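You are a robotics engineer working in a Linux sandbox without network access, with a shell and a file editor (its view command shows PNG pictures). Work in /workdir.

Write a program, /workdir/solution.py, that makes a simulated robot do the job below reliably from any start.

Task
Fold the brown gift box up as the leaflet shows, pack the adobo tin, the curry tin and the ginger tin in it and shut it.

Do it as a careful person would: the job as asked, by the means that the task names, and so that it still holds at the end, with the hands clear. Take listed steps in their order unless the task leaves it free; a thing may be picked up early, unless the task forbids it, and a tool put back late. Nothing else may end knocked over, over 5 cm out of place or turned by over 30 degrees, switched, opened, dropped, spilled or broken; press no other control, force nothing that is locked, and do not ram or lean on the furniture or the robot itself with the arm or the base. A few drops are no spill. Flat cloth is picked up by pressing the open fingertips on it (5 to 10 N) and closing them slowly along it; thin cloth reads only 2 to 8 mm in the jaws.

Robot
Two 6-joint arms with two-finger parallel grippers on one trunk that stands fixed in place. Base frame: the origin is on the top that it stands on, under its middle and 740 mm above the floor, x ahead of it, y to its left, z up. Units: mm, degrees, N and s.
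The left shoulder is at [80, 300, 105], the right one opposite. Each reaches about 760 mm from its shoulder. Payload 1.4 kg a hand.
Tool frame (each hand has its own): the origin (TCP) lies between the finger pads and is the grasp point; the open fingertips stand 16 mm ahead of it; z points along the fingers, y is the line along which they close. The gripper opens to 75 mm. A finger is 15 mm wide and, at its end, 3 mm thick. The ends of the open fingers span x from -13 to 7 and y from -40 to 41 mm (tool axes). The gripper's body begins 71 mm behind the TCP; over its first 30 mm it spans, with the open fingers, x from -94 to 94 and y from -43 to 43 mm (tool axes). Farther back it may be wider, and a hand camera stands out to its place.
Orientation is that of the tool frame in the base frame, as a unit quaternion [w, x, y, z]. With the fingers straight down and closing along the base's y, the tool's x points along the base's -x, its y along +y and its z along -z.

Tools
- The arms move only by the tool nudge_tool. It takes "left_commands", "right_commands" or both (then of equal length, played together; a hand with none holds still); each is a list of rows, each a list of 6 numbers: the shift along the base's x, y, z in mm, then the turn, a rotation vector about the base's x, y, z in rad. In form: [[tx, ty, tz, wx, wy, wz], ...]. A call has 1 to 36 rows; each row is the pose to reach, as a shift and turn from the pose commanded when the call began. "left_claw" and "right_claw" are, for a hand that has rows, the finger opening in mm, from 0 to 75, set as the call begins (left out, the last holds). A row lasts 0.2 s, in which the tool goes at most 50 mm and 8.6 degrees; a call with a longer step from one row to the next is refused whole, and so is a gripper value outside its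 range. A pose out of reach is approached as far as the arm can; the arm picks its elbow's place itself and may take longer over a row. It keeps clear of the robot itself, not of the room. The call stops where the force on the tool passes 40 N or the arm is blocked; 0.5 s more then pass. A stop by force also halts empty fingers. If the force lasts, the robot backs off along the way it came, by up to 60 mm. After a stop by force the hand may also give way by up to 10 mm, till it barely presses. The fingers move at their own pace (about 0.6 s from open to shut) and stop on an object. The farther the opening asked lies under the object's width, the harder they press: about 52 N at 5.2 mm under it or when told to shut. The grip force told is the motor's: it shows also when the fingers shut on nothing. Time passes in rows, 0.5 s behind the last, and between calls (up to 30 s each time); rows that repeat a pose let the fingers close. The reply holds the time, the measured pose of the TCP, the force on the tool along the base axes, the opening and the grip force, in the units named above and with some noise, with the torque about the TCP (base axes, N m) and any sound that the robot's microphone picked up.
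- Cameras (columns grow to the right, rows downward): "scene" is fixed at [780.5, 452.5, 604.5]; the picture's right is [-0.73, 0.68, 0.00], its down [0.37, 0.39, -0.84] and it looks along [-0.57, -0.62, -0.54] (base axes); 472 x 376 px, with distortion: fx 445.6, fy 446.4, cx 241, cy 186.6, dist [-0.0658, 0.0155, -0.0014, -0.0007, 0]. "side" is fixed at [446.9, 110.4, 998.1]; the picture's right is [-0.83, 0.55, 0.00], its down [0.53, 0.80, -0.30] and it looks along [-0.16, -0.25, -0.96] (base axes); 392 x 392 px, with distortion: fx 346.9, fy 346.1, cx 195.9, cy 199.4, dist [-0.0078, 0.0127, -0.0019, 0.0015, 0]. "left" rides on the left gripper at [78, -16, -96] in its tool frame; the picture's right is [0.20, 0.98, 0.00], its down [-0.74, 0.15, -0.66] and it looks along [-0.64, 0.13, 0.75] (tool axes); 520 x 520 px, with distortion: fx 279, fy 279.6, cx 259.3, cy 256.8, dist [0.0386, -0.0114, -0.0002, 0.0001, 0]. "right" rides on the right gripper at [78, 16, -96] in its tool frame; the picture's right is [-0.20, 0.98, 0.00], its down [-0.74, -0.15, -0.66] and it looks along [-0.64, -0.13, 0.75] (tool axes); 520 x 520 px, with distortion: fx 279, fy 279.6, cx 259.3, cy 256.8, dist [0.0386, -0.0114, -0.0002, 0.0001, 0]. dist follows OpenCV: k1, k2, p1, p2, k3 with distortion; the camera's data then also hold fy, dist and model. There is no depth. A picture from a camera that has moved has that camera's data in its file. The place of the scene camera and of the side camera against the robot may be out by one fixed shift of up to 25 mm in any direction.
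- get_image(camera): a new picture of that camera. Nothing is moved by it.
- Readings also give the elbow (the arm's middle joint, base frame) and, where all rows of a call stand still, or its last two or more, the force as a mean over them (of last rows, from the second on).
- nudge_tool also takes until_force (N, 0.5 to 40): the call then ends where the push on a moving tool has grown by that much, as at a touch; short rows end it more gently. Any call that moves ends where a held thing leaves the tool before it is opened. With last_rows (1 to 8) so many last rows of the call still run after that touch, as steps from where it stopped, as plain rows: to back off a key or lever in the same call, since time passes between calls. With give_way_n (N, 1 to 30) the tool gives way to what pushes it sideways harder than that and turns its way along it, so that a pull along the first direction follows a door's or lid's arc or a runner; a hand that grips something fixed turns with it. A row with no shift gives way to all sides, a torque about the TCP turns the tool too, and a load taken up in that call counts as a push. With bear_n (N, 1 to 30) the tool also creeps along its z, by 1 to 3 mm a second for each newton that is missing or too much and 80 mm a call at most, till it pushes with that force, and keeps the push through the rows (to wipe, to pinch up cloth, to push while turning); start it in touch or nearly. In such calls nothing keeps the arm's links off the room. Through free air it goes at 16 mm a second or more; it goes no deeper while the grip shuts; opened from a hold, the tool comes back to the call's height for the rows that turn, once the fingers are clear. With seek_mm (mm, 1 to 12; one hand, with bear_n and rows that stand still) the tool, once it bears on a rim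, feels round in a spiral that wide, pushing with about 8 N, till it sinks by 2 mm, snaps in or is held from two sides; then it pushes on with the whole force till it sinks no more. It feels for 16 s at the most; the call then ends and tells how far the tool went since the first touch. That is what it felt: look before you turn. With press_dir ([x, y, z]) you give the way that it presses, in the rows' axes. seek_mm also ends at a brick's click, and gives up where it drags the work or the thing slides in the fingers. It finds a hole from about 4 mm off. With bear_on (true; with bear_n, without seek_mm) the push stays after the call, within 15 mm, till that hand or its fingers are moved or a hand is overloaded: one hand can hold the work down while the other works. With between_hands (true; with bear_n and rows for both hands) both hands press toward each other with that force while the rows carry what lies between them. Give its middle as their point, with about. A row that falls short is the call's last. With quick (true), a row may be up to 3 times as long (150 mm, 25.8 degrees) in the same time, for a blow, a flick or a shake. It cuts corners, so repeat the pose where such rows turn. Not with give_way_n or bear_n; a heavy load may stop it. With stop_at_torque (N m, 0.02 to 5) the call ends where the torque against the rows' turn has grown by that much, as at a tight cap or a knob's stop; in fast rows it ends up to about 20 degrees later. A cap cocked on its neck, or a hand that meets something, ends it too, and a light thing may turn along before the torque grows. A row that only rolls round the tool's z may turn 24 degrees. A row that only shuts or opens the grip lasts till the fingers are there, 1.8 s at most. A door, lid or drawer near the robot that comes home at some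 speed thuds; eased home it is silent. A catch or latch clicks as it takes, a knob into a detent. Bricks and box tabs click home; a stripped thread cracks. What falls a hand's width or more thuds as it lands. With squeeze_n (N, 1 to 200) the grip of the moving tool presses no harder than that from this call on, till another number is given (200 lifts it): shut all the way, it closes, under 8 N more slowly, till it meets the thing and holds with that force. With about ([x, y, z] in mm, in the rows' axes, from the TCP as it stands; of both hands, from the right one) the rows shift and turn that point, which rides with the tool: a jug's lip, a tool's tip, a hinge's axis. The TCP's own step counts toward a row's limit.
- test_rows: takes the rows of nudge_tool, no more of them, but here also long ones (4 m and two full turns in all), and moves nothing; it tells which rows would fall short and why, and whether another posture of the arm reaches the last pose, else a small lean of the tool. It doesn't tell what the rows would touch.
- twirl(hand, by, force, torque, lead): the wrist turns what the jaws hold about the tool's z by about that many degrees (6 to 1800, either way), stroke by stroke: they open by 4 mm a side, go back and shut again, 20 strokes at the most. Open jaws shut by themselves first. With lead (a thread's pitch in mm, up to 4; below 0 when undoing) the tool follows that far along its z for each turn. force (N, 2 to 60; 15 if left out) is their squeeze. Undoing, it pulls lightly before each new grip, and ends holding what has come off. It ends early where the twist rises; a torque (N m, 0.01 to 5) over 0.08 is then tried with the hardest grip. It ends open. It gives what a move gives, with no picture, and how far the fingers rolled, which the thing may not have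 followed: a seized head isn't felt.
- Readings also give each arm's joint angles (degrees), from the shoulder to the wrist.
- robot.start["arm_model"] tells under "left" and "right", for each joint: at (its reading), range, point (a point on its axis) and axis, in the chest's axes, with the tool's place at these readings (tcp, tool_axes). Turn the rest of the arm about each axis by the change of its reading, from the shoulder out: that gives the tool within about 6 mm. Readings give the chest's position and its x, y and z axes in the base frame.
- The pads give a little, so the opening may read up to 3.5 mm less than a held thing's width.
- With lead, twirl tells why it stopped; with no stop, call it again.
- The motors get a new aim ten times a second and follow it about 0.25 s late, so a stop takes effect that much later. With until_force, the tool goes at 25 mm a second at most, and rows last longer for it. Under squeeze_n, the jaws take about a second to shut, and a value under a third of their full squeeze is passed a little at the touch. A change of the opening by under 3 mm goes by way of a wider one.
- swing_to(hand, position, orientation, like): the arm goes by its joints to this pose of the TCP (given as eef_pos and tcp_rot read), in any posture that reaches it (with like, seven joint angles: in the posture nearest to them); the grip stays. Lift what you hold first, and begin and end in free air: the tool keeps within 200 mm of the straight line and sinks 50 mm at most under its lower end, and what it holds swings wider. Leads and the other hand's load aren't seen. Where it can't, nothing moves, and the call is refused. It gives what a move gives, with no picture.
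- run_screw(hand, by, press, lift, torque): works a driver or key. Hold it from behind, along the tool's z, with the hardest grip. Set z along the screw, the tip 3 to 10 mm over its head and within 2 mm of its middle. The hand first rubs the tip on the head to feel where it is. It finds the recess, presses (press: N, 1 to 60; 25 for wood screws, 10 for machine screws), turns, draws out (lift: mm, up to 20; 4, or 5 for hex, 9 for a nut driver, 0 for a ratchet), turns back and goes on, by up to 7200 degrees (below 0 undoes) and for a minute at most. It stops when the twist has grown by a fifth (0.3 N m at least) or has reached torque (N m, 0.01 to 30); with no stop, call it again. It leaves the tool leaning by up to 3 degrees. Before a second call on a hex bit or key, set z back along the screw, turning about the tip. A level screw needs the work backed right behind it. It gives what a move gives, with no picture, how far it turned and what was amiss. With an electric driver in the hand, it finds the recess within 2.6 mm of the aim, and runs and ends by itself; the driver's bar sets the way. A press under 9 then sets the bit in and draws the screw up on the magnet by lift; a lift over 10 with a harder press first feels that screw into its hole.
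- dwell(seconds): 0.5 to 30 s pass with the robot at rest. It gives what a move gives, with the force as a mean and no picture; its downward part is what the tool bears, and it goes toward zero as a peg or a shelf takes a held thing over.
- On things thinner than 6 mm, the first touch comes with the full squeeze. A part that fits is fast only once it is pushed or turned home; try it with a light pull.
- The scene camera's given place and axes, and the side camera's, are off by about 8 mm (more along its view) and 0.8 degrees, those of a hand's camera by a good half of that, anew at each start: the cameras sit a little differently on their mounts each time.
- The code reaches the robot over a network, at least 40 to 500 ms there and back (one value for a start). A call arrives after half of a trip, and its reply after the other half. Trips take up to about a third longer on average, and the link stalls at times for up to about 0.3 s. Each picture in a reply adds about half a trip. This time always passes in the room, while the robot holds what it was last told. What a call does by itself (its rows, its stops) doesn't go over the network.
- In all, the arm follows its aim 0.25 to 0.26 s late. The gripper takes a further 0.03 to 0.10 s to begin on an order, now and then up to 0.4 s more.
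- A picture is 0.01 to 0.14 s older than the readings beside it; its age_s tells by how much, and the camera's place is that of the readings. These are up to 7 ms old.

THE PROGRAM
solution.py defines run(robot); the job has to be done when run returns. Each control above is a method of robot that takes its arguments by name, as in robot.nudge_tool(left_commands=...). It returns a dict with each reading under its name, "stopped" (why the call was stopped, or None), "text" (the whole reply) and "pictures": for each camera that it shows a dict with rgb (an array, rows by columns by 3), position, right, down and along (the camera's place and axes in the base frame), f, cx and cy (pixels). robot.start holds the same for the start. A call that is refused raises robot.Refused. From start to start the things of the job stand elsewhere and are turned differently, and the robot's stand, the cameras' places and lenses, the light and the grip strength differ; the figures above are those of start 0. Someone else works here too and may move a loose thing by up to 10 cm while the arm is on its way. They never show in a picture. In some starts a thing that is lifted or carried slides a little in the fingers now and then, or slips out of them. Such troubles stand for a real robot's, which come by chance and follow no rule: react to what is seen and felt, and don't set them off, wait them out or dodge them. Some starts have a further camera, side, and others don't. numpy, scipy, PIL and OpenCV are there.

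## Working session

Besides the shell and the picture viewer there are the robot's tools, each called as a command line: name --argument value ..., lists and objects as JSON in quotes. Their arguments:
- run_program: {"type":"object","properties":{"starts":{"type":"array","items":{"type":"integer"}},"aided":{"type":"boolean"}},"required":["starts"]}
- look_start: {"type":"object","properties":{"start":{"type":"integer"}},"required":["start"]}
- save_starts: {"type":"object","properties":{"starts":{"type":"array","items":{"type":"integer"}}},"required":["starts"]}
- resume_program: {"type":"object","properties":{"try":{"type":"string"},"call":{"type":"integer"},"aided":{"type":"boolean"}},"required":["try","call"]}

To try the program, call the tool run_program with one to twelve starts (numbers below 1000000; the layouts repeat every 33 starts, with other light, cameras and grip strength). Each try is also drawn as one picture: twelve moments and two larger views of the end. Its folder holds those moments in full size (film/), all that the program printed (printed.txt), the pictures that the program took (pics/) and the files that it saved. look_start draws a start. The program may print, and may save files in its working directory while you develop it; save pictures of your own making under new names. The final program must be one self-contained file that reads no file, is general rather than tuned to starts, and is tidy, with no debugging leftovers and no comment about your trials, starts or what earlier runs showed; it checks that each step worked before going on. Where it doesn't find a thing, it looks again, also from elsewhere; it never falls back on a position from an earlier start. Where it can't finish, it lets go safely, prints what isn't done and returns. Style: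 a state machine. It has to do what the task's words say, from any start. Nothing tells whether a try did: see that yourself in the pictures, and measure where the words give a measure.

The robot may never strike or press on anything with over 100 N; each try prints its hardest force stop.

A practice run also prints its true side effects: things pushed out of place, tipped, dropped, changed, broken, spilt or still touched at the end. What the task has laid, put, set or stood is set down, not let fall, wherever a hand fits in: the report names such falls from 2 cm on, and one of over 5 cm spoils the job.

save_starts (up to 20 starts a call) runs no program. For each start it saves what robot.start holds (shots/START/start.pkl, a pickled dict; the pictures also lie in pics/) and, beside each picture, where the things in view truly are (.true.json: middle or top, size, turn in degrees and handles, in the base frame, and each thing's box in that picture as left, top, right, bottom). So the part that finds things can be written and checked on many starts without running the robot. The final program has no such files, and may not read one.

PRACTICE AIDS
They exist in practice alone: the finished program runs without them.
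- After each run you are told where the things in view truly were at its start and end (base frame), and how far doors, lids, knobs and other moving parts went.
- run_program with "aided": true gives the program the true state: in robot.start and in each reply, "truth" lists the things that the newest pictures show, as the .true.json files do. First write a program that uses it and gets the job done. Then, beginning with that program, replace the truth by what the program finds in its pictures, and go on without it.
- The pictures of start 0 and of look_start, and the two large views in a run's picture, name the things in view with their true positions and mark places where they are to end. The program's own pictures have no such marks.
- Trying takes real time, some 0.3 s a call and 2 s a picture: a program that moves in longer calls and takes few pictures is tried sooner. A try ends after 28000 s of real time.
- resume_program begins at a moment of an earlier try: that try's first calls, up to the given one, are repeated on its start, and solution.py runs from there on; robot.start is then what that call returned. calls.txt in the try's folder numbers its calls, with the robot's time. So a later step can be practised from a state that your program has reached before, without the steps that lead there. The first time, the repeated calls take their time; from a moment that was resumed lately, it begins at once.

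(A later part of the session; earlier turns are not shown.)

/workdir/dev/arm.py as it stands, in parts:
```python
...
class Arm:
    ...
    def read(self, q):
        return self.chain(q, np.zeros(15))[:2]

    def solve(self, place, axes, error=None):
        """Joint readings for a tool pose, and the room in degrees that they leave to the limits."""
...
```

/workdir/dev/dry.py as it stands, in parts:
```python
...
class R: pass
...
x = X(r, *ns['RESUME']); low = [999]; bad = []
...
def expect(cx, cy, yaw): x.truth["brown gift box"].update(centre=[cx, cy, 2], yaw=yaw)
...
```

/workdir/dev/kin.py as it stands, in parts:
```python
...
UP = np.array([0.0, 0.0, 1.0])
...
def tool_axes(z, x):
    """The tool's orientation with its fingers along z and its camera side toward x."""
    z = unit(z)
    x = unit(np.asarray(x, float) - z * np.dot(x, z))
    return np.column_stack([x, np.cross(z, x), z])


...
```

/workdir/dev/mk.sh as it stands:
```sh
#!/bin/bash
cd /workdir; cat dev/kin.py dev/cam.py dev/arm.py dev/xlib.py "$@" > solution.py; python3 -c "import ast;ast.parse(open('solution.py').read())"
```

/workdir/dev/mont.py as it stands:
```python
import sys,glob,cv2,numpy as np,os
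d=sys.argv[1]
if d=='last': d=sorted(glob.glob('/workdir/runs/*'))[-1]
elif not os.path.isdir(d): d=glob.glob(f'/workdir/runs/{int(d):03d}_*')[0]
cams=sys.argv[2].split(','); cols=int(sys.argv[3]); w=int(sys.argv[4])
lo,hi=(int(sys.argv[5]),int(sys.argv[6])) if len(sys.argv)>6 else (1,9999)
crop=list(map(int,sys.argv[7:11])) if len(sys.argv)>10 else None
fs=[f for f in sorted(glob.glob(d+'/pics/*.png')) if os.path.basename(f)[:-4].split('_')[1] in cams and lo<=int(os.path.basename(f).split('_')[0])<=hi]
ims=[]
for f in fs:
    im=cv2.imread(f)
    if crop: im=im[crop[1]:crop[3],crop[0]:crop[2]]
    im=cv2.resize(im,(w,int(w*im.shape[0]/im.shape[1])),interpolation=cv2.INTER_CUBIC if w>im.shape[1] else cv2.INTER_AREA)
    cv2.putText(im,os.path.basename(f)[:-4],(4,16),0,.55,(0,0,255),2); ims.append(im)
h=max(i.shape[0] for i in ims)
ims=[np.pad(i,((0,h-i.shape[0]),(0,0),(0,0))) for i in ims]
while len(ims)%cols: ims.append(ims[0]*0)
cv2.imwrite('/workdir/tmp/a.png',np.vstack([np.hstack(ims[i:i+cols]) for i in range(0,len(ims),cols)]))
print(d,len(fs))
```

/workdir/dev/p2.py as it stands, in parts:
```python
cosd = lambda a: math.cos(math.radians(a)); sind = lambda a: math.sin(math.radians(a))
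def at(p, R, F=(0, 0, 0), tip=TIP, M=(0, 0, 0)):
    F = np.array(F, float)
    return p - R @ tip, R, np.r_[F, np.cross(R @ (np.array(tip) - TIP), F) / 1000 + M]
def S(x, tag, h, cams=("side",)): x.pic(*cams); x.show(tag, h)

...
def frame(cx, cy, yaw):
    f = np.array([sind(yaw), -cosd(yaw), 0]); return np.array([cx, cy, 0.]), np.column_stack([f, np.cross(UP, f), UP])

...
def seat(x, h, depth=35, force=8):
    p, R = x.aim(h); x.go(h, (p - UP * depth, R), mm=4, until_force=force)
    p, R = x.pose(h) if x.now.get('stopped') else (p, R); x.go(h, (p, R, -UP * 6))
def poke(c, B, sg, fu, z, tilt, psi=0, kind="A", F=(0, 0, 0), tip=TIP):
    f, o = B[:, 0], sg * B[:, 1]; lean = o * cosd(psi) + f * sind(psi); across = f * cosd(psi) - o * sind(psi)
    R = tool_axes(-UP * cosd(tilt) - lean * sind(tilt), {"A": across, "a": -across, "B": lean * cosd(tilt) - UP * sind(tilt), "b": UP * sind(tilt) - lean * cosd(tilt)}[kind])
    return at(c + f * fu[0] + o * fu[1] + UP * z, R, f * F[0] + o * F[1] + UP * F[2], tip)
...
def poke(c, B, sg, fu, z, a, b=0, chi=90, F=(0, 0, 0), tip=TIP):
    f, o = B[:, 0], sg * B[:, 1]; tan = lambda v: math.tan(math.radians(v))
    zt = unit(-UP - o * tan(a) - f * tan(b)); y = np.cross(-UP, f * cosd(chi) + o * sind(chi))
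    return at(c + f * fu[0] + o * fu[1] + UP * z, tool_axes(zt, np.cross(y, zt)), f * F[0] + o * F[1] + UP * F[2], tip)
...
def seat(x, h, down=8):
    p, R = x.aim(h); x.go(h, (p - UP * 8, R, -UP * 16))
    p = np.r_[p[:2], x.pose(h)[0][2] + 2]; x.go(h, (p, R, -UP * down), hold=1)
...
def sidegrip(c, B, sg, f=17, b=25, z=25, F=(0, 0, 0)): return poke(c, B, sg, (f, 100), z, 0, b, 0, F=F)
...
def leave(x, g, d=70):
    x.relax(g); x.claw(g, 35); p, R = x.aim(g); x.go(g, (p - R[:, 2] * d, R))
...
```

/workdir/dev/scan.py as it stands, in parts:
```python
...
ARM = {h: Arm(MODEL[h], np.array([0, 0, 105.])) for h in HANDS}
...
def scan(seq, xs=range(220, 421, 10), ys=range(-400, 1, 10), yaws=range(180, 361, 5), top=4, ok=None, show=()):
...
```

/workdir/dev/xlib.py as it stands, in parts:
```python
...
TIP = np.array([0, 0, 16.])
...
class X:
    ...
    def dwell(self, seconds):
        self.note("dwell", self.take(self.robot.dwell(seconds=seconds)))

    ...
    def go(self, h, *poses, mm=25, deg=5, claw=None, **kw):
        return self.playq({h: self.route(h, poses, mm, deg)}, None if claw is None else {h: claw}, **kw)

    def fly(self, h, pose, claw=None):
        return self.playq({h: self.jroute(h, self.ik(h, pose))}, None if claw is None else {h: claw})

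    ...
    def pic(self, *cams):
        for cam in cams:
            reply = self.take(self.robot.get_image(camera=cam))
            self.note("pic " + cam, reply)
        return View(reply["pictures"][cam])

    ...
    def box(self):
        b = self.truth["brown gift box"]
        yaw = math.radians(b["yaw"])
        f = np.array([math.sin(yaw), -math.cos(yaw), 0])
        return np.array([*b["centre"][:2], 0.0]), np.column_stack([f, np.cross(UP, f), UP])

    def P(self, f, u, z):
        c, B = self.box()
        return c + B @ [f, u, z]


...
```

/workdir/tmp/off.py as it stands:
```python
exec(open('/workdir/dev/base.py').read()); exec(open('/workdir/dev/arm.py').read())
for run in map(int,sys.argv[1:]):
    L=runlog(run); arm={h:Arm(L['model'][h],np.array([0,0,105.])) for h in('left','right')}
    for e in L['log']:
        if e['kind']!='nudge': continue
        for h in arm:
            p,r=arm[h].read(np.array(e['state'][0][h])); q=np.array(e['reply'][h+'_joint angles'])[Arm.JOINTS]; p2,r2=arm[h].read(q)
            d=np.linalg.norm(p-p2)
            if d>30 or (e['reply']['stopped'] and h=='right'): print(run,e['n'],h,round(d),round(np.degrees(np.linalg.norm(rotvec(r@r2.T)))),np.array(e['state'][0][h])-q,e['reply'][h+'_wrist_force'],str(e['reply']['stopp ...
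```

View /workdir/tmp/a.png

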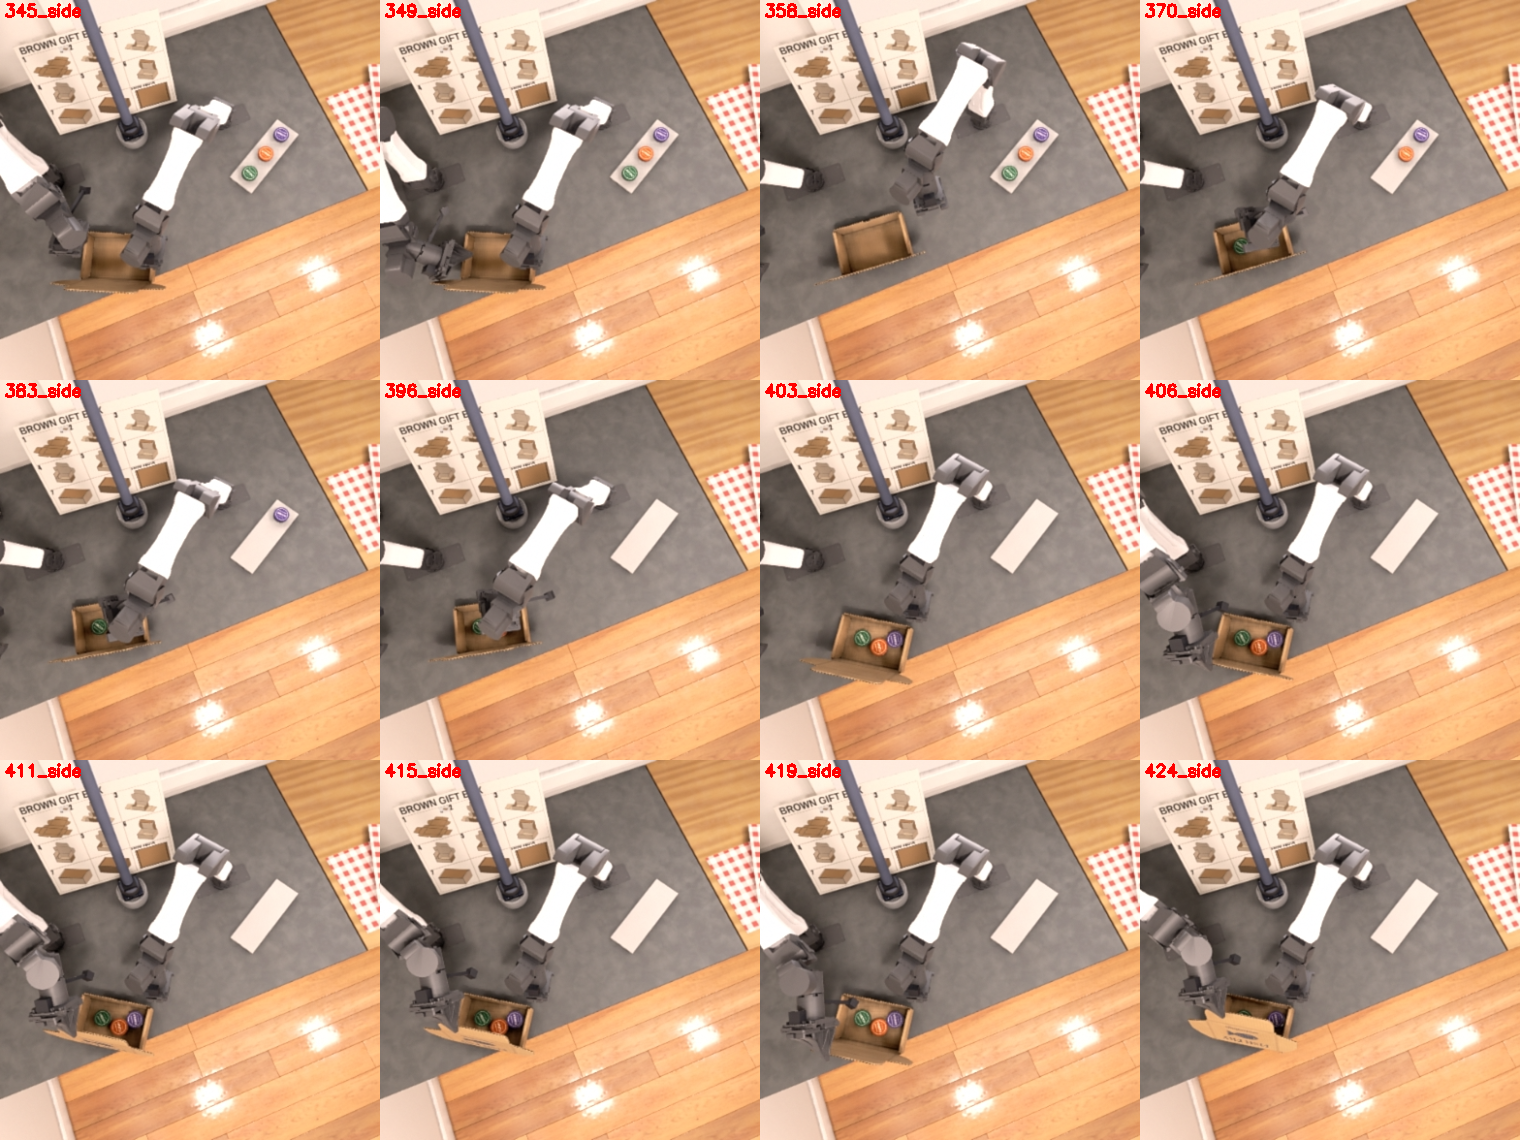

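```bash
cd /workdir; cat dev/scan.py dev/off.py dev/arm.py dev/rs.sh dev/dry.py; grep -n "def poke" -A8 dev/p2.py | head -30; cat tmp/s9.py
```

```text
"""scan(seq): records the poses of seq(x) for a box at the origin and scans the box's station for IK room."""
import sys, pickle, glob
src = "".join(open(f'/workdir/dev/{f}.py').read() + "\n" for f in ('kin', 'cam', 'arm', 'xlib', 'p2'))
exec(src)
MODEL = pickle.load(open('/workdir/shots/24/start.pkl', 'rb'))['arm_model']
ARM = {h: Arm(MODEL[h], np.array([0, 0, 105.])) for h in HANDS}
class Rec:
    def __init__(s):
        s.out, s.cur, s.last, s.now = [], [], {}, {}
        s.truth = {"brown gift box": {"centre": [0, 0, 2], "yaw": 90}, "front wall": {"now": 90}}
    box, P = X.box, X.P
    def go(s, h, *poses, **k):
        for p in poses: s.cur.append((h, np.array(p[0], float), p[1])); s.last[h] = p[:2]
    fly = go
    def both(s, l, r, **k): s.go("left", *l); s.go("right", *r)
    def aim(s, h): return s.last[h]
    pose = aim
    def by(s, h, d, **k): s.go(h, (s.last[h][0] + d, s.last[h][1]))
    def show(s, tag, h): s.out.append((tag, s.cur)); s.cur = []
    def pic(s, *a, **k): pass
    dwell = relax = claw = expect = pic
def scan(seq, xs=range(220, 421, 10), ys=range(-400, 1, 10), yaws=range(180, 361, 5), top=4, ok=None, show=()):
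    x = Rec(); seq(x); x.show('end', 0)
    G = np.array([(a, b, c) for a in xs for b in ys for c in yaws] + list(show), float)
    if ok: G = np.array([g for g in G[:len(G) - len(show)] if ok(*g)] + list(show))
    T = turn_about(2, np.radians(G[:, 2] - 90)); C = np.c_[G[:, :2], np.zeros(len(G))]
    tags, rooms = [], []
    for tag, ps in x.out:
        if not ps: continue
        r = np.full(len(G), 99.)
        for h, p, R in ps:
            P, RR = C + T @ p, T @ R
            q, room = ARM[h].solve(P, RR)
            for back in (0, 90, 150):
                w = P - RR[:, :, 2] * back
                room = np.minimum(room, (np.hypot(w[:, 0], w[:, 1]) - 140) / 2)
                room = np.minimum(room, np.where(w[:, 2] < 200, (np.linalg.norm(w[:, :2] - FOOT[h][:2], axis=1) - 130) / 2, 99))
            r = np.minimum(r, room)
        tags.append(tag); rooms.append(r)
    rooms = np.array(rooms); m = rooms.min(0)
    for i in list(np.argsort(-m)[:top * 3:3]) + list(range(len(G) - len(show), len(G))):
        print(G[i].astype(int), int(m[i]), " ".join(f"{t}:{r:.0f}" for t, r in zip(tags, rooms[:, i]) if r < max(m[i] + 15, 15)))
    return G, m
exec(open('/workdir/dev/base.py').read()); exec(open('/workdir/dev/arm.py').read())
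TIP=np.array([0,0,16.])
exec(open('/workdir/dev/p2.py').read())
_m=shot(24)['arm_model']; ARM={h:Arm(_m[h],np.array([0,0,105.])) for h in ('left','right')}
def room(h,*poses): return min(float(ARM[h].solve(np.array(p[0],float),p[1])[1]) for p in poses)


def turn_about(index, radians):
    """Rotations about a coordinate axis, one for each angle."""
    radians = np.asarray(radians, float)
    out = np.zeros(radians.shape + (3, 3))
    a, b = (index + 1) % 3, (index + 2) % 3
    out[..., index, index] = 1
    out[..., a, a] = out[..., b, b] = np.cos(radians)
    out[..., b, a] = np.sin(radians)
    out[..., a, b] = -out[..., b, a]
    return out


class Arm:
    """Closed-form kinematics of one arm, as it is read and, with the calibration, as it truly stands."""
    JOINTS = [0, 1, 3, 4, 5, 6]
    STRAIGHT = np.array([0, 0, 90, 0, 90, 0.0])
    TOOL = np.array([[0, 0, 1], [0, 1, 0], [-1, 0, 0.0]])

    def __init__(self, model, chest):
        at = np.array(model["at"], float)[self.JOINTS]
        self.limits = np.array(model["range"], float)[self.JOINTS]
        points = np.vstack([np.array(model["point"], float)[self.JOINTS], model["tcp"]]) + chest
        axes = np.array(model["axis"], float)[self.JOINTS]
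        for i in range(6):
            step = rot(axes[i], self.STRAIGHT[i] - at[i])
            points[i:] = (points[i:] - points[i]) @ step.T + points[i]
            axes[i:] = axes[i:] @ step.T
        self.sign = np.sign(axes[range(6), [2, 1, 1, 1, 2, 0]])
        self.foot = points[0] * [1, 1, 0]
        flat = (points - self.foot) * [1, 0, 1]
        wrist = np.array([flat[4, 0], 0, flat[5, 2]])
        self.shoulder = flat[1]
        self.links = np.array([flat[2] - flat[1], flat[3] - flat[2], wrist - flat[3], flat[6] - wrist])
        self.error = np.zeros(15)

    def chain(self, q, error=None):
        """The tool's place and axes, and the shoulder, elbow, forearm end and wrist, for joint readings q."""
        error = self.error if error is None else error
        a = np.radians((np.asarray(q, float) + error[:6] - self.STRAIGHT) * self.sign)
        frame = turn_about(0, math.radians(error[9])) @ turn_about(1, math.radians(error[10])) @ turn_about(2, a[..., 0])
        points = [self.foot + error[6:9] + frame @ self.shoulder]
        for i in range(3):
            frame = frame @ turn_about(1, a[..., i + 1])
            points.append(points[-1] + frame @ self.links[i])
        frame = frame @ turn_about(2, a[..., 4]) @ turn_about(0, a[..., 5])
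        axes = frame @ self.TOOL
        return points[-1] + frame @ self.links[3] + axes @ error[11:14], axes, np.stack(points, -2)

    def true(self, q):
        return self.chain(q)[:2]

    def read(self, q):
        return self.chain(q, np.zeros(15))[:2]

    def solve(self, place, axes, error=None):
        """Joint readings for a tool pose, and the room in degrees that they leave to the limits."""
        error = self.error if error is None else error
        lean = turn_about(0, math.radians(error[9])) @ turn_about(1, math.radians(error[10]))
        wrist = (place - axes @ (error[11:14] + self.TOOL.T @ self.links[3]) - self.foot - error[6:9]) @ lean
        yaw = np.arctan2(wrist[..., 1], wrist[..., 0])
        frame = turn_about(2, -yaw) @ lean.T @ axes @ self.TOOL.T
        side = np.arcsin(np.clip(frame[..., 1, 0], -1, 1))
        pitch = np.arctan2(-frame[..., 2, 0], frame[..., 0, 0])
        roll = np.arctan2(-frame[..., 1, 2], frame[..., 1, 1])
        pitch = np.where(pitch < -2, pitch + 2 * np.pi, pitch)
        upper, fore, last = self.links[:3, 0] + 1j * self.links[:3, 2]
        span = (np.hypot(wrist[..., 0], wrist[..., 1]) - self.shoulder[0] + 1j * (wrist[..., 2] - self.shoulder[2])
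                - last * np.exp(-1j * pitch))
        cosine = (abs(span) ** 2 - abs(upper) ** 2 - abs(fore) ** 2) / (2 * abs(upper) * abs(fore))
        elbow = np.arccos(np.clip(cosine, -1, 1)) + np.angle(fore / upper)
        lift = -np.angle(span / (upper + fore * np.exp(-1j * elbow)))
        a = np.stack([yaw, lift, elbow, pitch - lift - elbow, side, roll], -1)
        q = np.degrees(a) * self.sign + self.STRAIGHT - error[:6]
        room = np.minimum(q - self.limits[:, 0], self.limits[:, 1] - q).min(-1)
        return q, np.minimum(room, 200 * (0.97 - cosine))
#!/bin/bash
# rs.sh RUN CALL files... : solution.py that resumes after that call
cd /workdir; r=$1; n=$2; shift 2; dev/mk.sh "$@"
python3 - $r $n <<'EOP'
import sys,glob,pickle
d=glob.glob(f'runs/{int(sys.argv[1]):03d}_*')[0]; L=pickle.load(open(d+'/log.pkl','rb')); n=int(sys.argv[2])
e=[e for e in L['log'] if e['n']==n][0]; assert 'pic' not in e['kind'],e['kind']
open('solution.py','a').write(f"\nRESUME = ({e['state']!r}, {L['model']!r})\n"); print(d,n,e['kind'])
EOP
"""IK dry run of solution.py (resume build): prints the least room of each move."""
import sys, pickle, glob
ns = {}; exec(open('/workdir/solution.py').read(), ns); np = ns['np']; X = ns['X']
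class R: pass
r = R(); r.start = {"left_eef_pos": 0, "arm_model": ns['RESUME'][1]}
for h in ('left', 'right'):
    q = np.zeros(7); q[[0, 1, 3, 4, 5, 6]] = ns['RESUME'][0][1][h]; r.start[h + '_joint angles'] = q; r.start[h + '_finger_gap'] = 0; r.start[h + '_wrist_force'] = [0, 0, 0]
x = X(r, *ns['RESUME']); low = [999]; bad = []
def send(cmds, claws=None, **kw):
    for h in cmds: x.now[h + '_joint angles'][[0, 1, 3, 4, 5, 6]] = x.goal[h]
    return {"stopped": None}
def ik(h, pose):
    q, room = x.arm[h].solve(np.array(pose[0], float), pose[1]); low[0] = min(low[0], room)
    if room < 3 and not bad: bad.append(f"{h} q={q.round()}")
    return q
def show(tag, h, *a): print(tag, round(float(low[0])), *bad, end=' | '); low[0] = 999; bad.clear()
def expect(cx, cy, yaw): x.truth["brown gift box"].update(centre=[cx, cy, 2], yaw=yaw)
x.send, x.ik, x.show, x.expect = send, ik, show, expect; x.pic = x.dwell = lambda *a: None
ns['main'](x); show('end', 0); print()
80:def poke(c, B, sg, fu, z, tilt, psi=0, kind="A", F=(0, 0, 0), tip=TIP):
81-    f, o = B[:, 0], sg * B[:, 1]; lean = o * cosd(psi) + f * sind(psi); across = f * cosd(psi) - o * sind(psi)
82-    R = tool_axes(-UP * cosd(tilt) - lean * sind(tilt), {"A": across, "a": -across, "B": lean * cosd(tilt) - UP * sind(tilt), "b": UP * sind(tilt) - lean * cosd(tilt)}[kind])
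83-    return at(c + f * fu[0] + o * fu[1] + UP * z, R, f * F[0] + o * F[1] + UP * F[2], tip)
84-def earpt(end, e, r=42, off=6):
85-    return (end * (64 - r * sind(e) + off * cosd(e)), 100 + r * cosd(e) + off * sind(e))
86:def poke(c, B, sg, fu, z, a, b=0, chi=90, F=(0, 0, 0), tip=TIP):
87-    f, o = B[:, 0], sg * B[:, 1]; tan = lambda v: math.tan(math.radians(v))
88-    zt = unit(-UP - o * tan(a) - f * tan(b)); y = np.cross(-UP, f * cosd(chi) + o * sind(chi))
89-    return at(c + f * fu[0] + o * fu[1] + UP * z, tool_axes(zt, np.cross(y, zt)), f * F[0] + o * F[1] + UP * F[2], tip)
90-def ears(x, h, sg):
91-    c, B = x.box(); K = lambda *a, **k: poke(c, B, sg, *a, **k)
92-    x.fly(h, K((-95, 210), 70, 50, 5)[:2], claw=0)
93-    x.go(h, K((-100, 148), 35, 52, 5), *[K(earpt(-1, e, r), 33, a, b, F=(1.5 * cosd(e), -1.5 * sind(e), 0)) for e, r, a, b in ((0, 48, 52, 5), (30, 48, 52, 12), (60, 44, 48, 20), (90, 42, 42, 20))], mm=12); S(x, "back ear", h, ("side", "scene"))
94-    x.go(h, K((0, 175), 40, 42, 10), K((95, 185), 40, 38, 5), K((95, 142), 28, 38, 5), *[K(earpt(1, e), 28, 38, 0, F=(-1.5 * cosd(e), -1.5 * sind(e), 0)) for e in (0, 30, 60, 88)], mm=15); S(x, "front ear", h, ("side", "scene"))
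exec(open('/workdir/dev/scan.py').read())
def hold(x, g, sg):
    c, B = x.box(); p, R, _ = sidegrip(c, B, sg, 38, 42, 42); x.go(g, (p - R[:, 2] * 60, R), (p, R)); x.show('hold', g)
kw = dict(xs=range(280, 391, 10), ys=range(-300, -149, 10), yaws=range(200, 330, 5), top=2)
for sk in (20, 45):
  print('F lid grip', sk); scan(lambda x: (lidgrip(x, 'left', -1, sk), flap(x, 'right', 1), wing(x, 'right', 1, b0=15)), **kw)
  print('N lid grip', sk); scan(lambda x: (lidgrip(x, 'right', 1, sk), flap(x, 'left', -1, 45, 35), wing(x, 'left', -1)), **kw)
print('N holds'); scan(lambda x: (hold(x, 'right', 1), wing(x, 'left', -1), shut(x, 'left', 'right', -1)), **kw)
print('F holds'); scan(lambda x: (hold(x, 'left', -1), wing(x, 'right', 1, b0=15), shut(x, 'right', 'left', 1)), **kw)
```

```bash
cd /workdir; cat >> dev/p2.py <<'EOF'
def flappose(c, B, sg, phi, flip, sk=0, lean=-5, r=40, U=70, F=(0, 0, 0), M=(0, 0, 0), roll=0):
    f, u = B[:, 0], B[:, 1]; way = lambda a: f * sind(a) + UP * cosd(a)
    d = way(phi + lean); p = c - 69.7 * f + 67 * UP + 125.3 * way(lean) + r * d + sg * U * u
    d = way(phi + lean + roll)
    return at(p, tool_axes(-sg * u * cosd(sk) - d * sind(sk), flip * d), B @ np.array(F, float), TIP, B @ np.array(M, float))
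EOF
cat > tmp/s10.py <<'EOF'
exec(open('/workdir/dev/scan.py').read())
for h,sg in (("right",1),("left",-1)):
  for st in ((375,-165,245),(375,-165,225),(340,-200,260),(340,-200,280),(300,-200,250),(380,-200,295)):
    c,B=frame(*st); out=[]
    for flip in (1,-1):
        for sk in (-30,0,30):
            ok=[p for p in range(0,181,5) if ARM[h].solve(*flappose(c,B,sg,p,flip,sk)[:2])[1]>5]
            runs=[]; 
            for p in ok:
                if runs and runs[-1][1]==p-5: runs[-1][1]=p
                else: runs.append([p,p])
            out.append(f"{flip:+d}/{sk}:"+",".join(f"{a}-{b}" for a,b in runs))
    print(h,st," ".join(out))
EOF
python3 tmp/s10.py
```

```text
right (375, -165, 245) +1/-30:165-180 +1/0: +1/30:0-105 -1/-30:160-180 -1/0: -1/30:0-90
right (375, -165, 225) +1/-30:125-180 +1/0:75-180 +1/30:55-85 -1/-30: -1/0:0-85 -1/30:0-90
right (340, -200, 260) +1/-30: +1/0: +1/30:35-95 -1/-30: -1/0: -1/30:80-95
right (340, -200, 280) +1/-30: +1/0: +1/30: -1/-30: -1/0: -1/30:
right (300, -200, 250) +1/-30: +1/0: +1/30:30-95 -1/-30: -1/0: -1/30:30-90
right (380, -200, 295) +1/-30: +1/0: +1/30: -1/-30: -1/0: -1/30:
left (375, -165, 245) +1/-30: +1/0: +1/30:35-125 -1/-30: -1/0: -1/30:35-115
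left (375, -165, 225) +1/-30: +1/0: +1/30:80-120 -1/-30: -1/0: -1/30:60-110
left (340, -200, 260) +1/-30:180-180 +1/0:75-180 +1/30:55-125 -1/-30: -1/0:0-115 -1/30:15-115
left (340, -200, 280) +1/-30:90-180 +1/0:75-180 +1/30:70-120 -1/-30:80-100 -1/0:0-115 -1/30:0-115
left (300, -200, 250) +1/-30: +1/0:75-180 +1/30:40-125 -1/-30: -1/0:0-115 -1/30:20-115
left (380, -200, 295) +1/-30:85-180 +1/0:75-180 +1/30:75-120 -1/-30:70-105 -1/0:0-115 -1/30:0-115
```

```bash
cd /workdir; cat >> dev/p2.py <<'EOF'
def wing(x, h, sg, a=65, z=112, b0=0, b1=45, top=152, r=38):
    c, B = x.box()
    def K(e, r, F=1, off=7):
        t = min(1, e / 140); lean = np.interp(e, (0, 27, 60, 90, 120), (0, 18, 13, 3, -4)) * F; F = F * 2.9 * min(e, max(27, .45 * e)) / r
        return poke(c, B, sg, (-73 + lean + r * sind(e) - off * cosd(e), 92 + r * cosd(e) + off * sind(e)), z, a, b0 + (b1 - b0) * t, -15 * t, F=(F * cosd(e), -F * sind(e), 0))
    x.go(h, K(0, 85, 0, 30), claw=0); x.go(h, K(0, r, 0, 30))
    x.go(h, K(0, r), K(27, r), K(45, r), mm=10); S(x, "wing45", h, ("side", "scene"))
    x.go(h, K(60, r), K(90, r), mm=10); S(x, "wing90", h, ("side", "scene"))
    x.go(h, K(120, r), K(top, r), mm=10); S(x, "wing150", h, ("side", "scene", h))
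    x.dwell(25); x.go(h, K(120, r, .5), K(85, r, 0), K(70, 50, 0, 40)); S(x, "wing off", h)
def gflap(x, h, sg, flip, p0, p1, back, wait=0):
    c, B = x.box(); P = lambda *a, **k: flappose(c, B, sg, *a, flip=flip, **k)
    def T(phi, M): return P(phi, lean=-3, F=(-M / 125, 0, 0), M=(0, M / 1000, 0))
    x.go(h, P(p0, U=165), claw=50); x.go(h, P(p0)); x.go(h, P(p0), claw=0, squeeze_n=200, hold=4); S(x, "flap grip", h, ("side", "scene", h))
    x.go(h, *[T(p, 4.4 * min(p - p0, max(27, .45 * p))) for p in np.arange(p1, p0, -15)[::-1]]); S(x, "flap bent", h, ("side", "scene", h))
    if wait: x.dwell(wait)
    x.go(h, *[T(p, 4.4 * max(0, p - back)) for p in np.linspace(p1, back, 5)[1:]]); x.go(h, P(back), claw=50); x.go(h, P(back, U=165)); S(x, "flap off", h)
def sidehold(x, g, sg, to=None, down=12, f=38, b=42, z=42):
    c, B = x.box(); p, R, _ = sidegrip(c, B, sg, f, b, z)
    x.fly(g, (p - R[:, 2] * 70 + sg * B[:, 1] * 60 + B[:, 0] * 30, R), claw=45); x.go(g, (p - R[:, 2] * 70, R), (p, R)); x.go(g, (p, R), claw=0, squeeze_n=200, hold=4)
    if to: x.go(g, sidegrip(*frame(*to), sg, f, b, z + 2), mm=15); x.expect(*to)
    seat(x, g, down); S(x, "hold", g)
EOF
cat > dev/e32.py <<'EOF'
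def main(x):
    x.pic("side"); N = "right"; F = "left"
    c, B = x.box(); x.go(N, poke(c, B, 1, (-20, 200), 130, 55, 15, 0))
    wing(x, N, 1, b0=15)
    to = (350, -200, 275); x.go(N, poke(c, B, 1, (60, 230), 130, 30, 30, 0)); x.go(F, sidegrip(*frame(350, -190, 275), -1, z=27), mm=15); x.expect(350, -190, 275); leave(x, F); S(x, "left", F)
    c, B = x.box(); x.go(F, poke(c, B, -1, (40, 220), 170, 50, 15, 0))
    sidehold(x, N, 1, (370, -200, 290))
    c, B = x.box(); x.fly(F, flappose(c, B, -1, 0, -1, U=220)[:2])
    gflap(x, F, -1, -1, 0, 112, 65)
    x.fly(F, flappose(c, B, -1, 78, 1, U=180)[:2])
    gflap(x, F, -1, 1, 78, 170, 100, 25)
EOF
dev/rs.sh 60 297 dev/p2.py dev/e32.py; python3 dev/dry.py
```

```text
runs/060_start24 297 nudge
wing45 11 | wing90 20 | wing150 24 | wing off 19 | left 16 | hold 23 | flap grip 38 | flap bent 9 | flap off 13 | flap grip 10 | flap bent 15 | flap off 28 | end 999 | 
```

resume_program --try "060_start24" --call 297 --aided true

```text
start 24: the program ran to its end; ended at 705 s after 63 calls; force stops 0; side effects: none; picture: runs/061_start24/film.png
truly, at the start (base frame, mm): brown gift box middle [325.0, 6.0, 2.0], turned 112.0 degrees; adobo tin middle [277.0, 308.0, 17.0], turned 20.0 degrees; brown gift box inside top [321.0, 4.0, 3.0], turned 112.0 degrees; curry tin middle [234.0, 385.0, 17.0], turned 29.0 degrees; ginger tin middle [192.0, 462.0, 17.0], turned 38.0 degrees; brown gift box left inner wall middle [401.0, -187.0, 2.0], turned to 0.0 degrees (shut 90.0, open 0.0); brown gift box left wall top middle [388.0, -154.0, 2.0], turned to 0.0 degrees (shut 90.0, open 0.0); brown gift box left outer wall middle [375.0, -121.0, 2.0], turned to 0.0 degrees (shut 90.0, open 0.0); brown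 gift box left back ear middle [284.0, -149.0, 2.0], turned to 0.0 degrees (shut 90.0, open 0.0); brown gift box left front ear middle [461.0, -79.0, 2.0], turned to -0.0 degrees (shut 90.0, open 0.0); white tin board middle [234.0, 385.0, 4.0], turned 29.0 degrees; brown gift box left lid wing middle [189.0, -173.0, 2.0], turned to 0.0 degrees (shut 90.0, open 0.0); brown gift box back wall middle [235.0, -30.0, 2.0], turned to -0.0 degrees (shut 90.0, open 0.0); brown gift box front wall middle [414.0, 41.0, 2.0], turned to 0.0 degrees (shut 90.0, open 0.0); brown gift box lid middle [147.0, -65.0, 2.0], turned to -0.0 degrees (shut 90.0, open 0.0); brown gift box tuck flap middle [62.0, -99.0, 2.0], turned to -0.0 degrees (shut 90.0, open 0.0)
truly, at the end (base frame, mm): brown gift box middle [361.0, -201.0, 2.0], turned -93.0 degrees; adobo tin middle [277.0, 308.0, 17.0], turned 20.0 degrees; brown gift box inside top [364.0, -201.0, 3.0], turned -93.0 degrees; curry tin middle [234.0, 385.0, 17.0], turned 29.0 degrees; ginger tin middle [192.0, 462.0, 17.0], turned 38.0 degrees; brown gift box left lid wing middle [442.0, -88.0, 130.0], turned to -0.6 degrees (shut 90.0, open 0.0); brown gift box right front ear middle [317.0, -299.0, 35.0], turned to 89.5 degrees (shut 90.0, open 0.0); brown gift box left wall top middle [365.0, -101.0, 67.0], turned to 85.5 degrees (shut 90.0, open 0.0); brown gift box right wall top middle [356.0, -301.0, 67.0], turned to 88.4 degrees (shut 90.0, open 0.0); brown gift box right outer wall middle [356.0, -304.0, 34.0], turned to 89.5 degrees (shut 90.0, open 0.0); brown gift box right inner wall middle [356.0, -297.0, 35.0], turned to 91.0 degrees (shut 90.0, open 0.0); brown gift box left outer wall middle [365.0, -98.0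, 34.0], turned to 89.5 degrees (shut 90.0, open 0.0); brown gift box left inner wall middle [365.0, -105.0, 35.0], turned to 93.8 degrees (shut 90.0, open 0.0); brown gift box left back ear middle [403.0, -103.0, 35.0], turned to 89.5 degrees (shut 90.0, open 0.0); brown gift box tuck flap middle [420.0, -204.0, 210.0], turned to 53.5 degrees (shut 90.0, open 0.0); brown gift box right lid wing middle [408.0, -297.0, 132.0], turned to 86.1 degrees (shut 90.0, open 0.0)
truly, parts that move: brown gift box left inner wall turns from 90 (shut) to 0 (open) degrees: 0 at the start, 0 to 94.3 on the way, 93.8 at the end; brown gift box left wall top turns from 90 (shut) to 0 (open) degrees: 0 at the start, 0 to 86.5 on the way, 85.5 at the end; brown gift box left outer wall turns from 90 (shut) to 0 (open) degrees: 0 at the start, 0 to 90.3 on the way, 89.5 at the end; brown gift box left back ear turns from 90 (shut) to 0 (open) degrees: 0 at the start, 0 to 89.8 on the way, 89.5 at the end; brown gift box left front ear turns from 90 (shut) to 0 (open) degrees: -0 at the start, -0 to 89.9 on the way, 89.5 at the end; brown gift box left lid wing turns from 90 (shut) to 0 (open) degrees: 0 at the start, -0.6 to 1.2 on the way, -0.6 at the end; brown gift box back wall turns from 90 (shut) to 0 (open) degrees: -0 at the start, -0 to 86.4 on the way, 84.6 at the end; brown gift box front wall turns from 90 (shut) to 0 (open) degrees: 0 at the start, 0 to 84.5 on the way, 84.4 at the end
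[ 5.4 -2.9  3.2] rot=[-1. -1.  1.] gap=0 box 378,-168,2 y-117 t1 bw=86 fw=84 lbe=90 lfe=90 liw=94 llw=1 low=90 lwt=86 rbe=90 rfe=90 riw=91 rlw=85 row=90 rwt=88
311 wing150 r tip=[-55.6  63.6 116.4] err=[-4.6  0.6  4.4] rot=[ 1.  1. -1.] gap=0 box 383,-168,3 y-114 t1 bw=84 fw=84 lbe=90 lfe=90 liw=94 llw=1 low=90 lwt=86 l=-8 rbe=90 rfe=90 riw=91 rlw=144 row=90 rwt=88
314 wing off r tip=[-32.4 148.2 109.1] err=[ 2.  -0.4 -2.9] rot=[ 0. -1. -0.] gap=0 box 385,-168,2 y-114 t0 bw=84 fw=84 lbe=90 lfe=90 liw=94 llw=1 low=90 lwt=86 l=-7 rbe=90 rfe=90 riw=91 rlw=86 row=90 rwt=88
320 left l tip=[  51.6 -100.5   90.1] err=[ 1.  -0.5 -1.5] rot=[ 0. -0.  0.] gap=34 box 350,-187,2 y-85 t0 bw=84 fw=84 lbe=90 lfe=90 liw=94 llw=1 low=90 lwt=86 l=-1 rbe=90 rfe=90 riw=91 rlw=86 row=90 rwt=88
   !! 322 ["hed as far as the arm can: row 4 (row 4: the arm would meet the robot's body; short by 6.0 mm and 5.0 degrees)"]
   !! 323 ["ed as far as the arm can: row 1 (row 1: the arm would meet the robot's body; short by 27.0 mm and 2.0 degrees)"]
328 hold r tip=[132.6 175.2  87.4] err=[140.6  54.   29.5] rot=[-10. -17.  -6.] gap=0 box 350,-187,2 y-85 t0 bw=84 fw=84 lbe=90 lfe=90 liw=94 llw=1 low=90 lwt=86 l=-1 rbe=90 rfe=90 riw=91 rlw=86 row=90 rwt=88
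335 flap grip l tip=[-85.8 -71.1 230. ] err=[-0.7 -1.1 -1.6] rot=[-0.  1.  0.] gap=2 box 349,-187,2 y-85 t0 bw=84 fw=84 lbe=90 lfe=90 liw=94 llw=1 low=90 lwt=86 l=1 rbe=90 rfe=90 riw=91 rlw=86 row=90 rwt=88
339 flap bent l tip=[-19.2 -73.2 179.8] err=[-9.6 -2.7  0.7] rot=[0. 1. 2.] gap=2 box 380,-185,3 y-84 t1 bw=85 fw=84 lbe=90 lfe=90 liw=94 llw=1 low=90 lwt=86 l=10 rbe=90 rfe=90 riw=91 rlw=86 row=90 rwt=88 tf=102
343 flap off l tip=[ -43.2 -167.7  211.2] err=[-0.1 -0.5 -0.6] rot=[-0. -1. -0.] gap=50 box 353,-189,2 y-85 t0 bw=85 fw=84 lbe=90 lfe=90 liw=94 llw=1 low=90 lwt=86 l=1 rbe=90 rfe=90 riw=91 rlw=86 row=90 rwt=88 tf=54
351 flap grip l tip=[-29.2 -84.4 202.2] err=[ 0.4  0.6 -1.3] rot=[-0. -1.  0.] gap=0 box 358,-200,2 y-91 t0 bw=85 fw=84 lbe=90 lfe=90 liw=94 low=90 lwt=86 l=1 rbe=90 rfe=90 riw=91 rlw=86 row=90 rwt=88 tf=54
355 flap bent l tip=[-71.5 -93.6 160.5] err=[-20.7  -5.1   7.3] rot=[1. 4. 4.] gap=0 box 360,-200,2 y-92 t0 bw=85 fw=84 lbe=90 lfe=90 liw=94 low=90 lwt=86 rbe=90 rfe=90 riw=91 rlw=86 row=90 rwt=88 tf=54
360 flap off l tip=[ -10.  -179.9  186.1] err=[-1.2  0.7 -2.3] rot=[ 0. -1.  0.] gap=50 box 361,-201,2 y-93 t0 bw=85 fw=84 lbe=90 lfe=90 liw=94 llw=-1 low=90 lwt=86 rbe=90 rfe=90 riw=91 rlw=86 row=90 rwt=88 tf=54
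```

```bash
cd /workdir; head -c 1500 runs/061_start24/printed.txt; python3 dev/mont.py 61 scene,left 4 380
```

```text
304 wing45 r tip=[-45.3 120.  110.7] err=[ 0.2  0.2 -1.3] rot=[0. 0. 0.] gap=0 box 376,-168,2 y-117 t0 bw=86 fw=84 lbe=90 lfe=90 liw=94 llw=1 low=90 lwt=86 l=-1 rbe=90 rfe=90 riw=91 rlw=39 row=90 rwt=88
307 wing90 r tip=[-33.6  93.1 115.2] err=[ 5.4 -2.9  3.2] rot=[-1. -1.  1.] gap=0 box 378,-168,2 y-117 t1 bw=86 fw=84 lbe=90 lfe=90 liw=94 llw=1 low=90 lwt=86 rbe=90 rfe=90 riw=91 rlw=85 row=90 rwt=88
311 wing150 r tip=[-55.6  63.6 116.4] err=[-4.6  0.6  4.4] rot=[ 1.  1. -1.] gap=0 box 383,-168,3 y-114 t1 bw=84 fw=84 lbe=90 lfe=90 liw=94 llw=1 low=90 lwt=86 l=-8 rbe=90 rfe=90 riw=91 rlw=144 row=90 rwt=88
314 wing off r tip=[-32.4 148.2 109.1] err=[ 2.  -0.4 -2.9] rot=[ 0. -1. -0.] gap=0 box 385,-168,2 y-114 t0 bw=84 fw=84 lbe=90 lfe=90 liw=94 llw=1 low=90 lwt=86 l=-7 rbe=90 rfe=90 riw=91 rlw=86 row=90 rwt=88
320 left l tip=[  51.6 -100.5   90.1] err=[ 1.  -0.5 -1.5] rot=[ 0. -0.  0.] gap=34 box 350,-187,2 y-85 t0 bw=84 fw=84 lbe=90 lfe=90 liw=94 llw=1 low=90 lwt=86 l=-1 rbe=90 rfe=90 riw=91 rlw=86 row=90 rwt=88
   !! 322 ["hed as far as the arm can: row 4 (row 4: the arm would meet the robot's body; short by 6.0 mm and 5.0 degrees)"]
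   !! 323 ["ed as far as the arm can: row 1 (row 1: the arm would meet the robot's body; short by 27.0 mm and 2.0 degrees)"]
328 hold r tip=[132.6 175.2  87.4] err=[140.6  54.   29.5] rot=[-10. -17.  -6.] gap=0 box 350,-187,2 y-85 t0 bw=84 fw=84 lbe=90 lfe=90 liw=94 llw=1 low=90 lwt=86 l=-1 rbe=90 rfe=90 riw=91 rlw=86 row=90 rwt=88
335 flap grip /workdir/runs/061_start24 11
```

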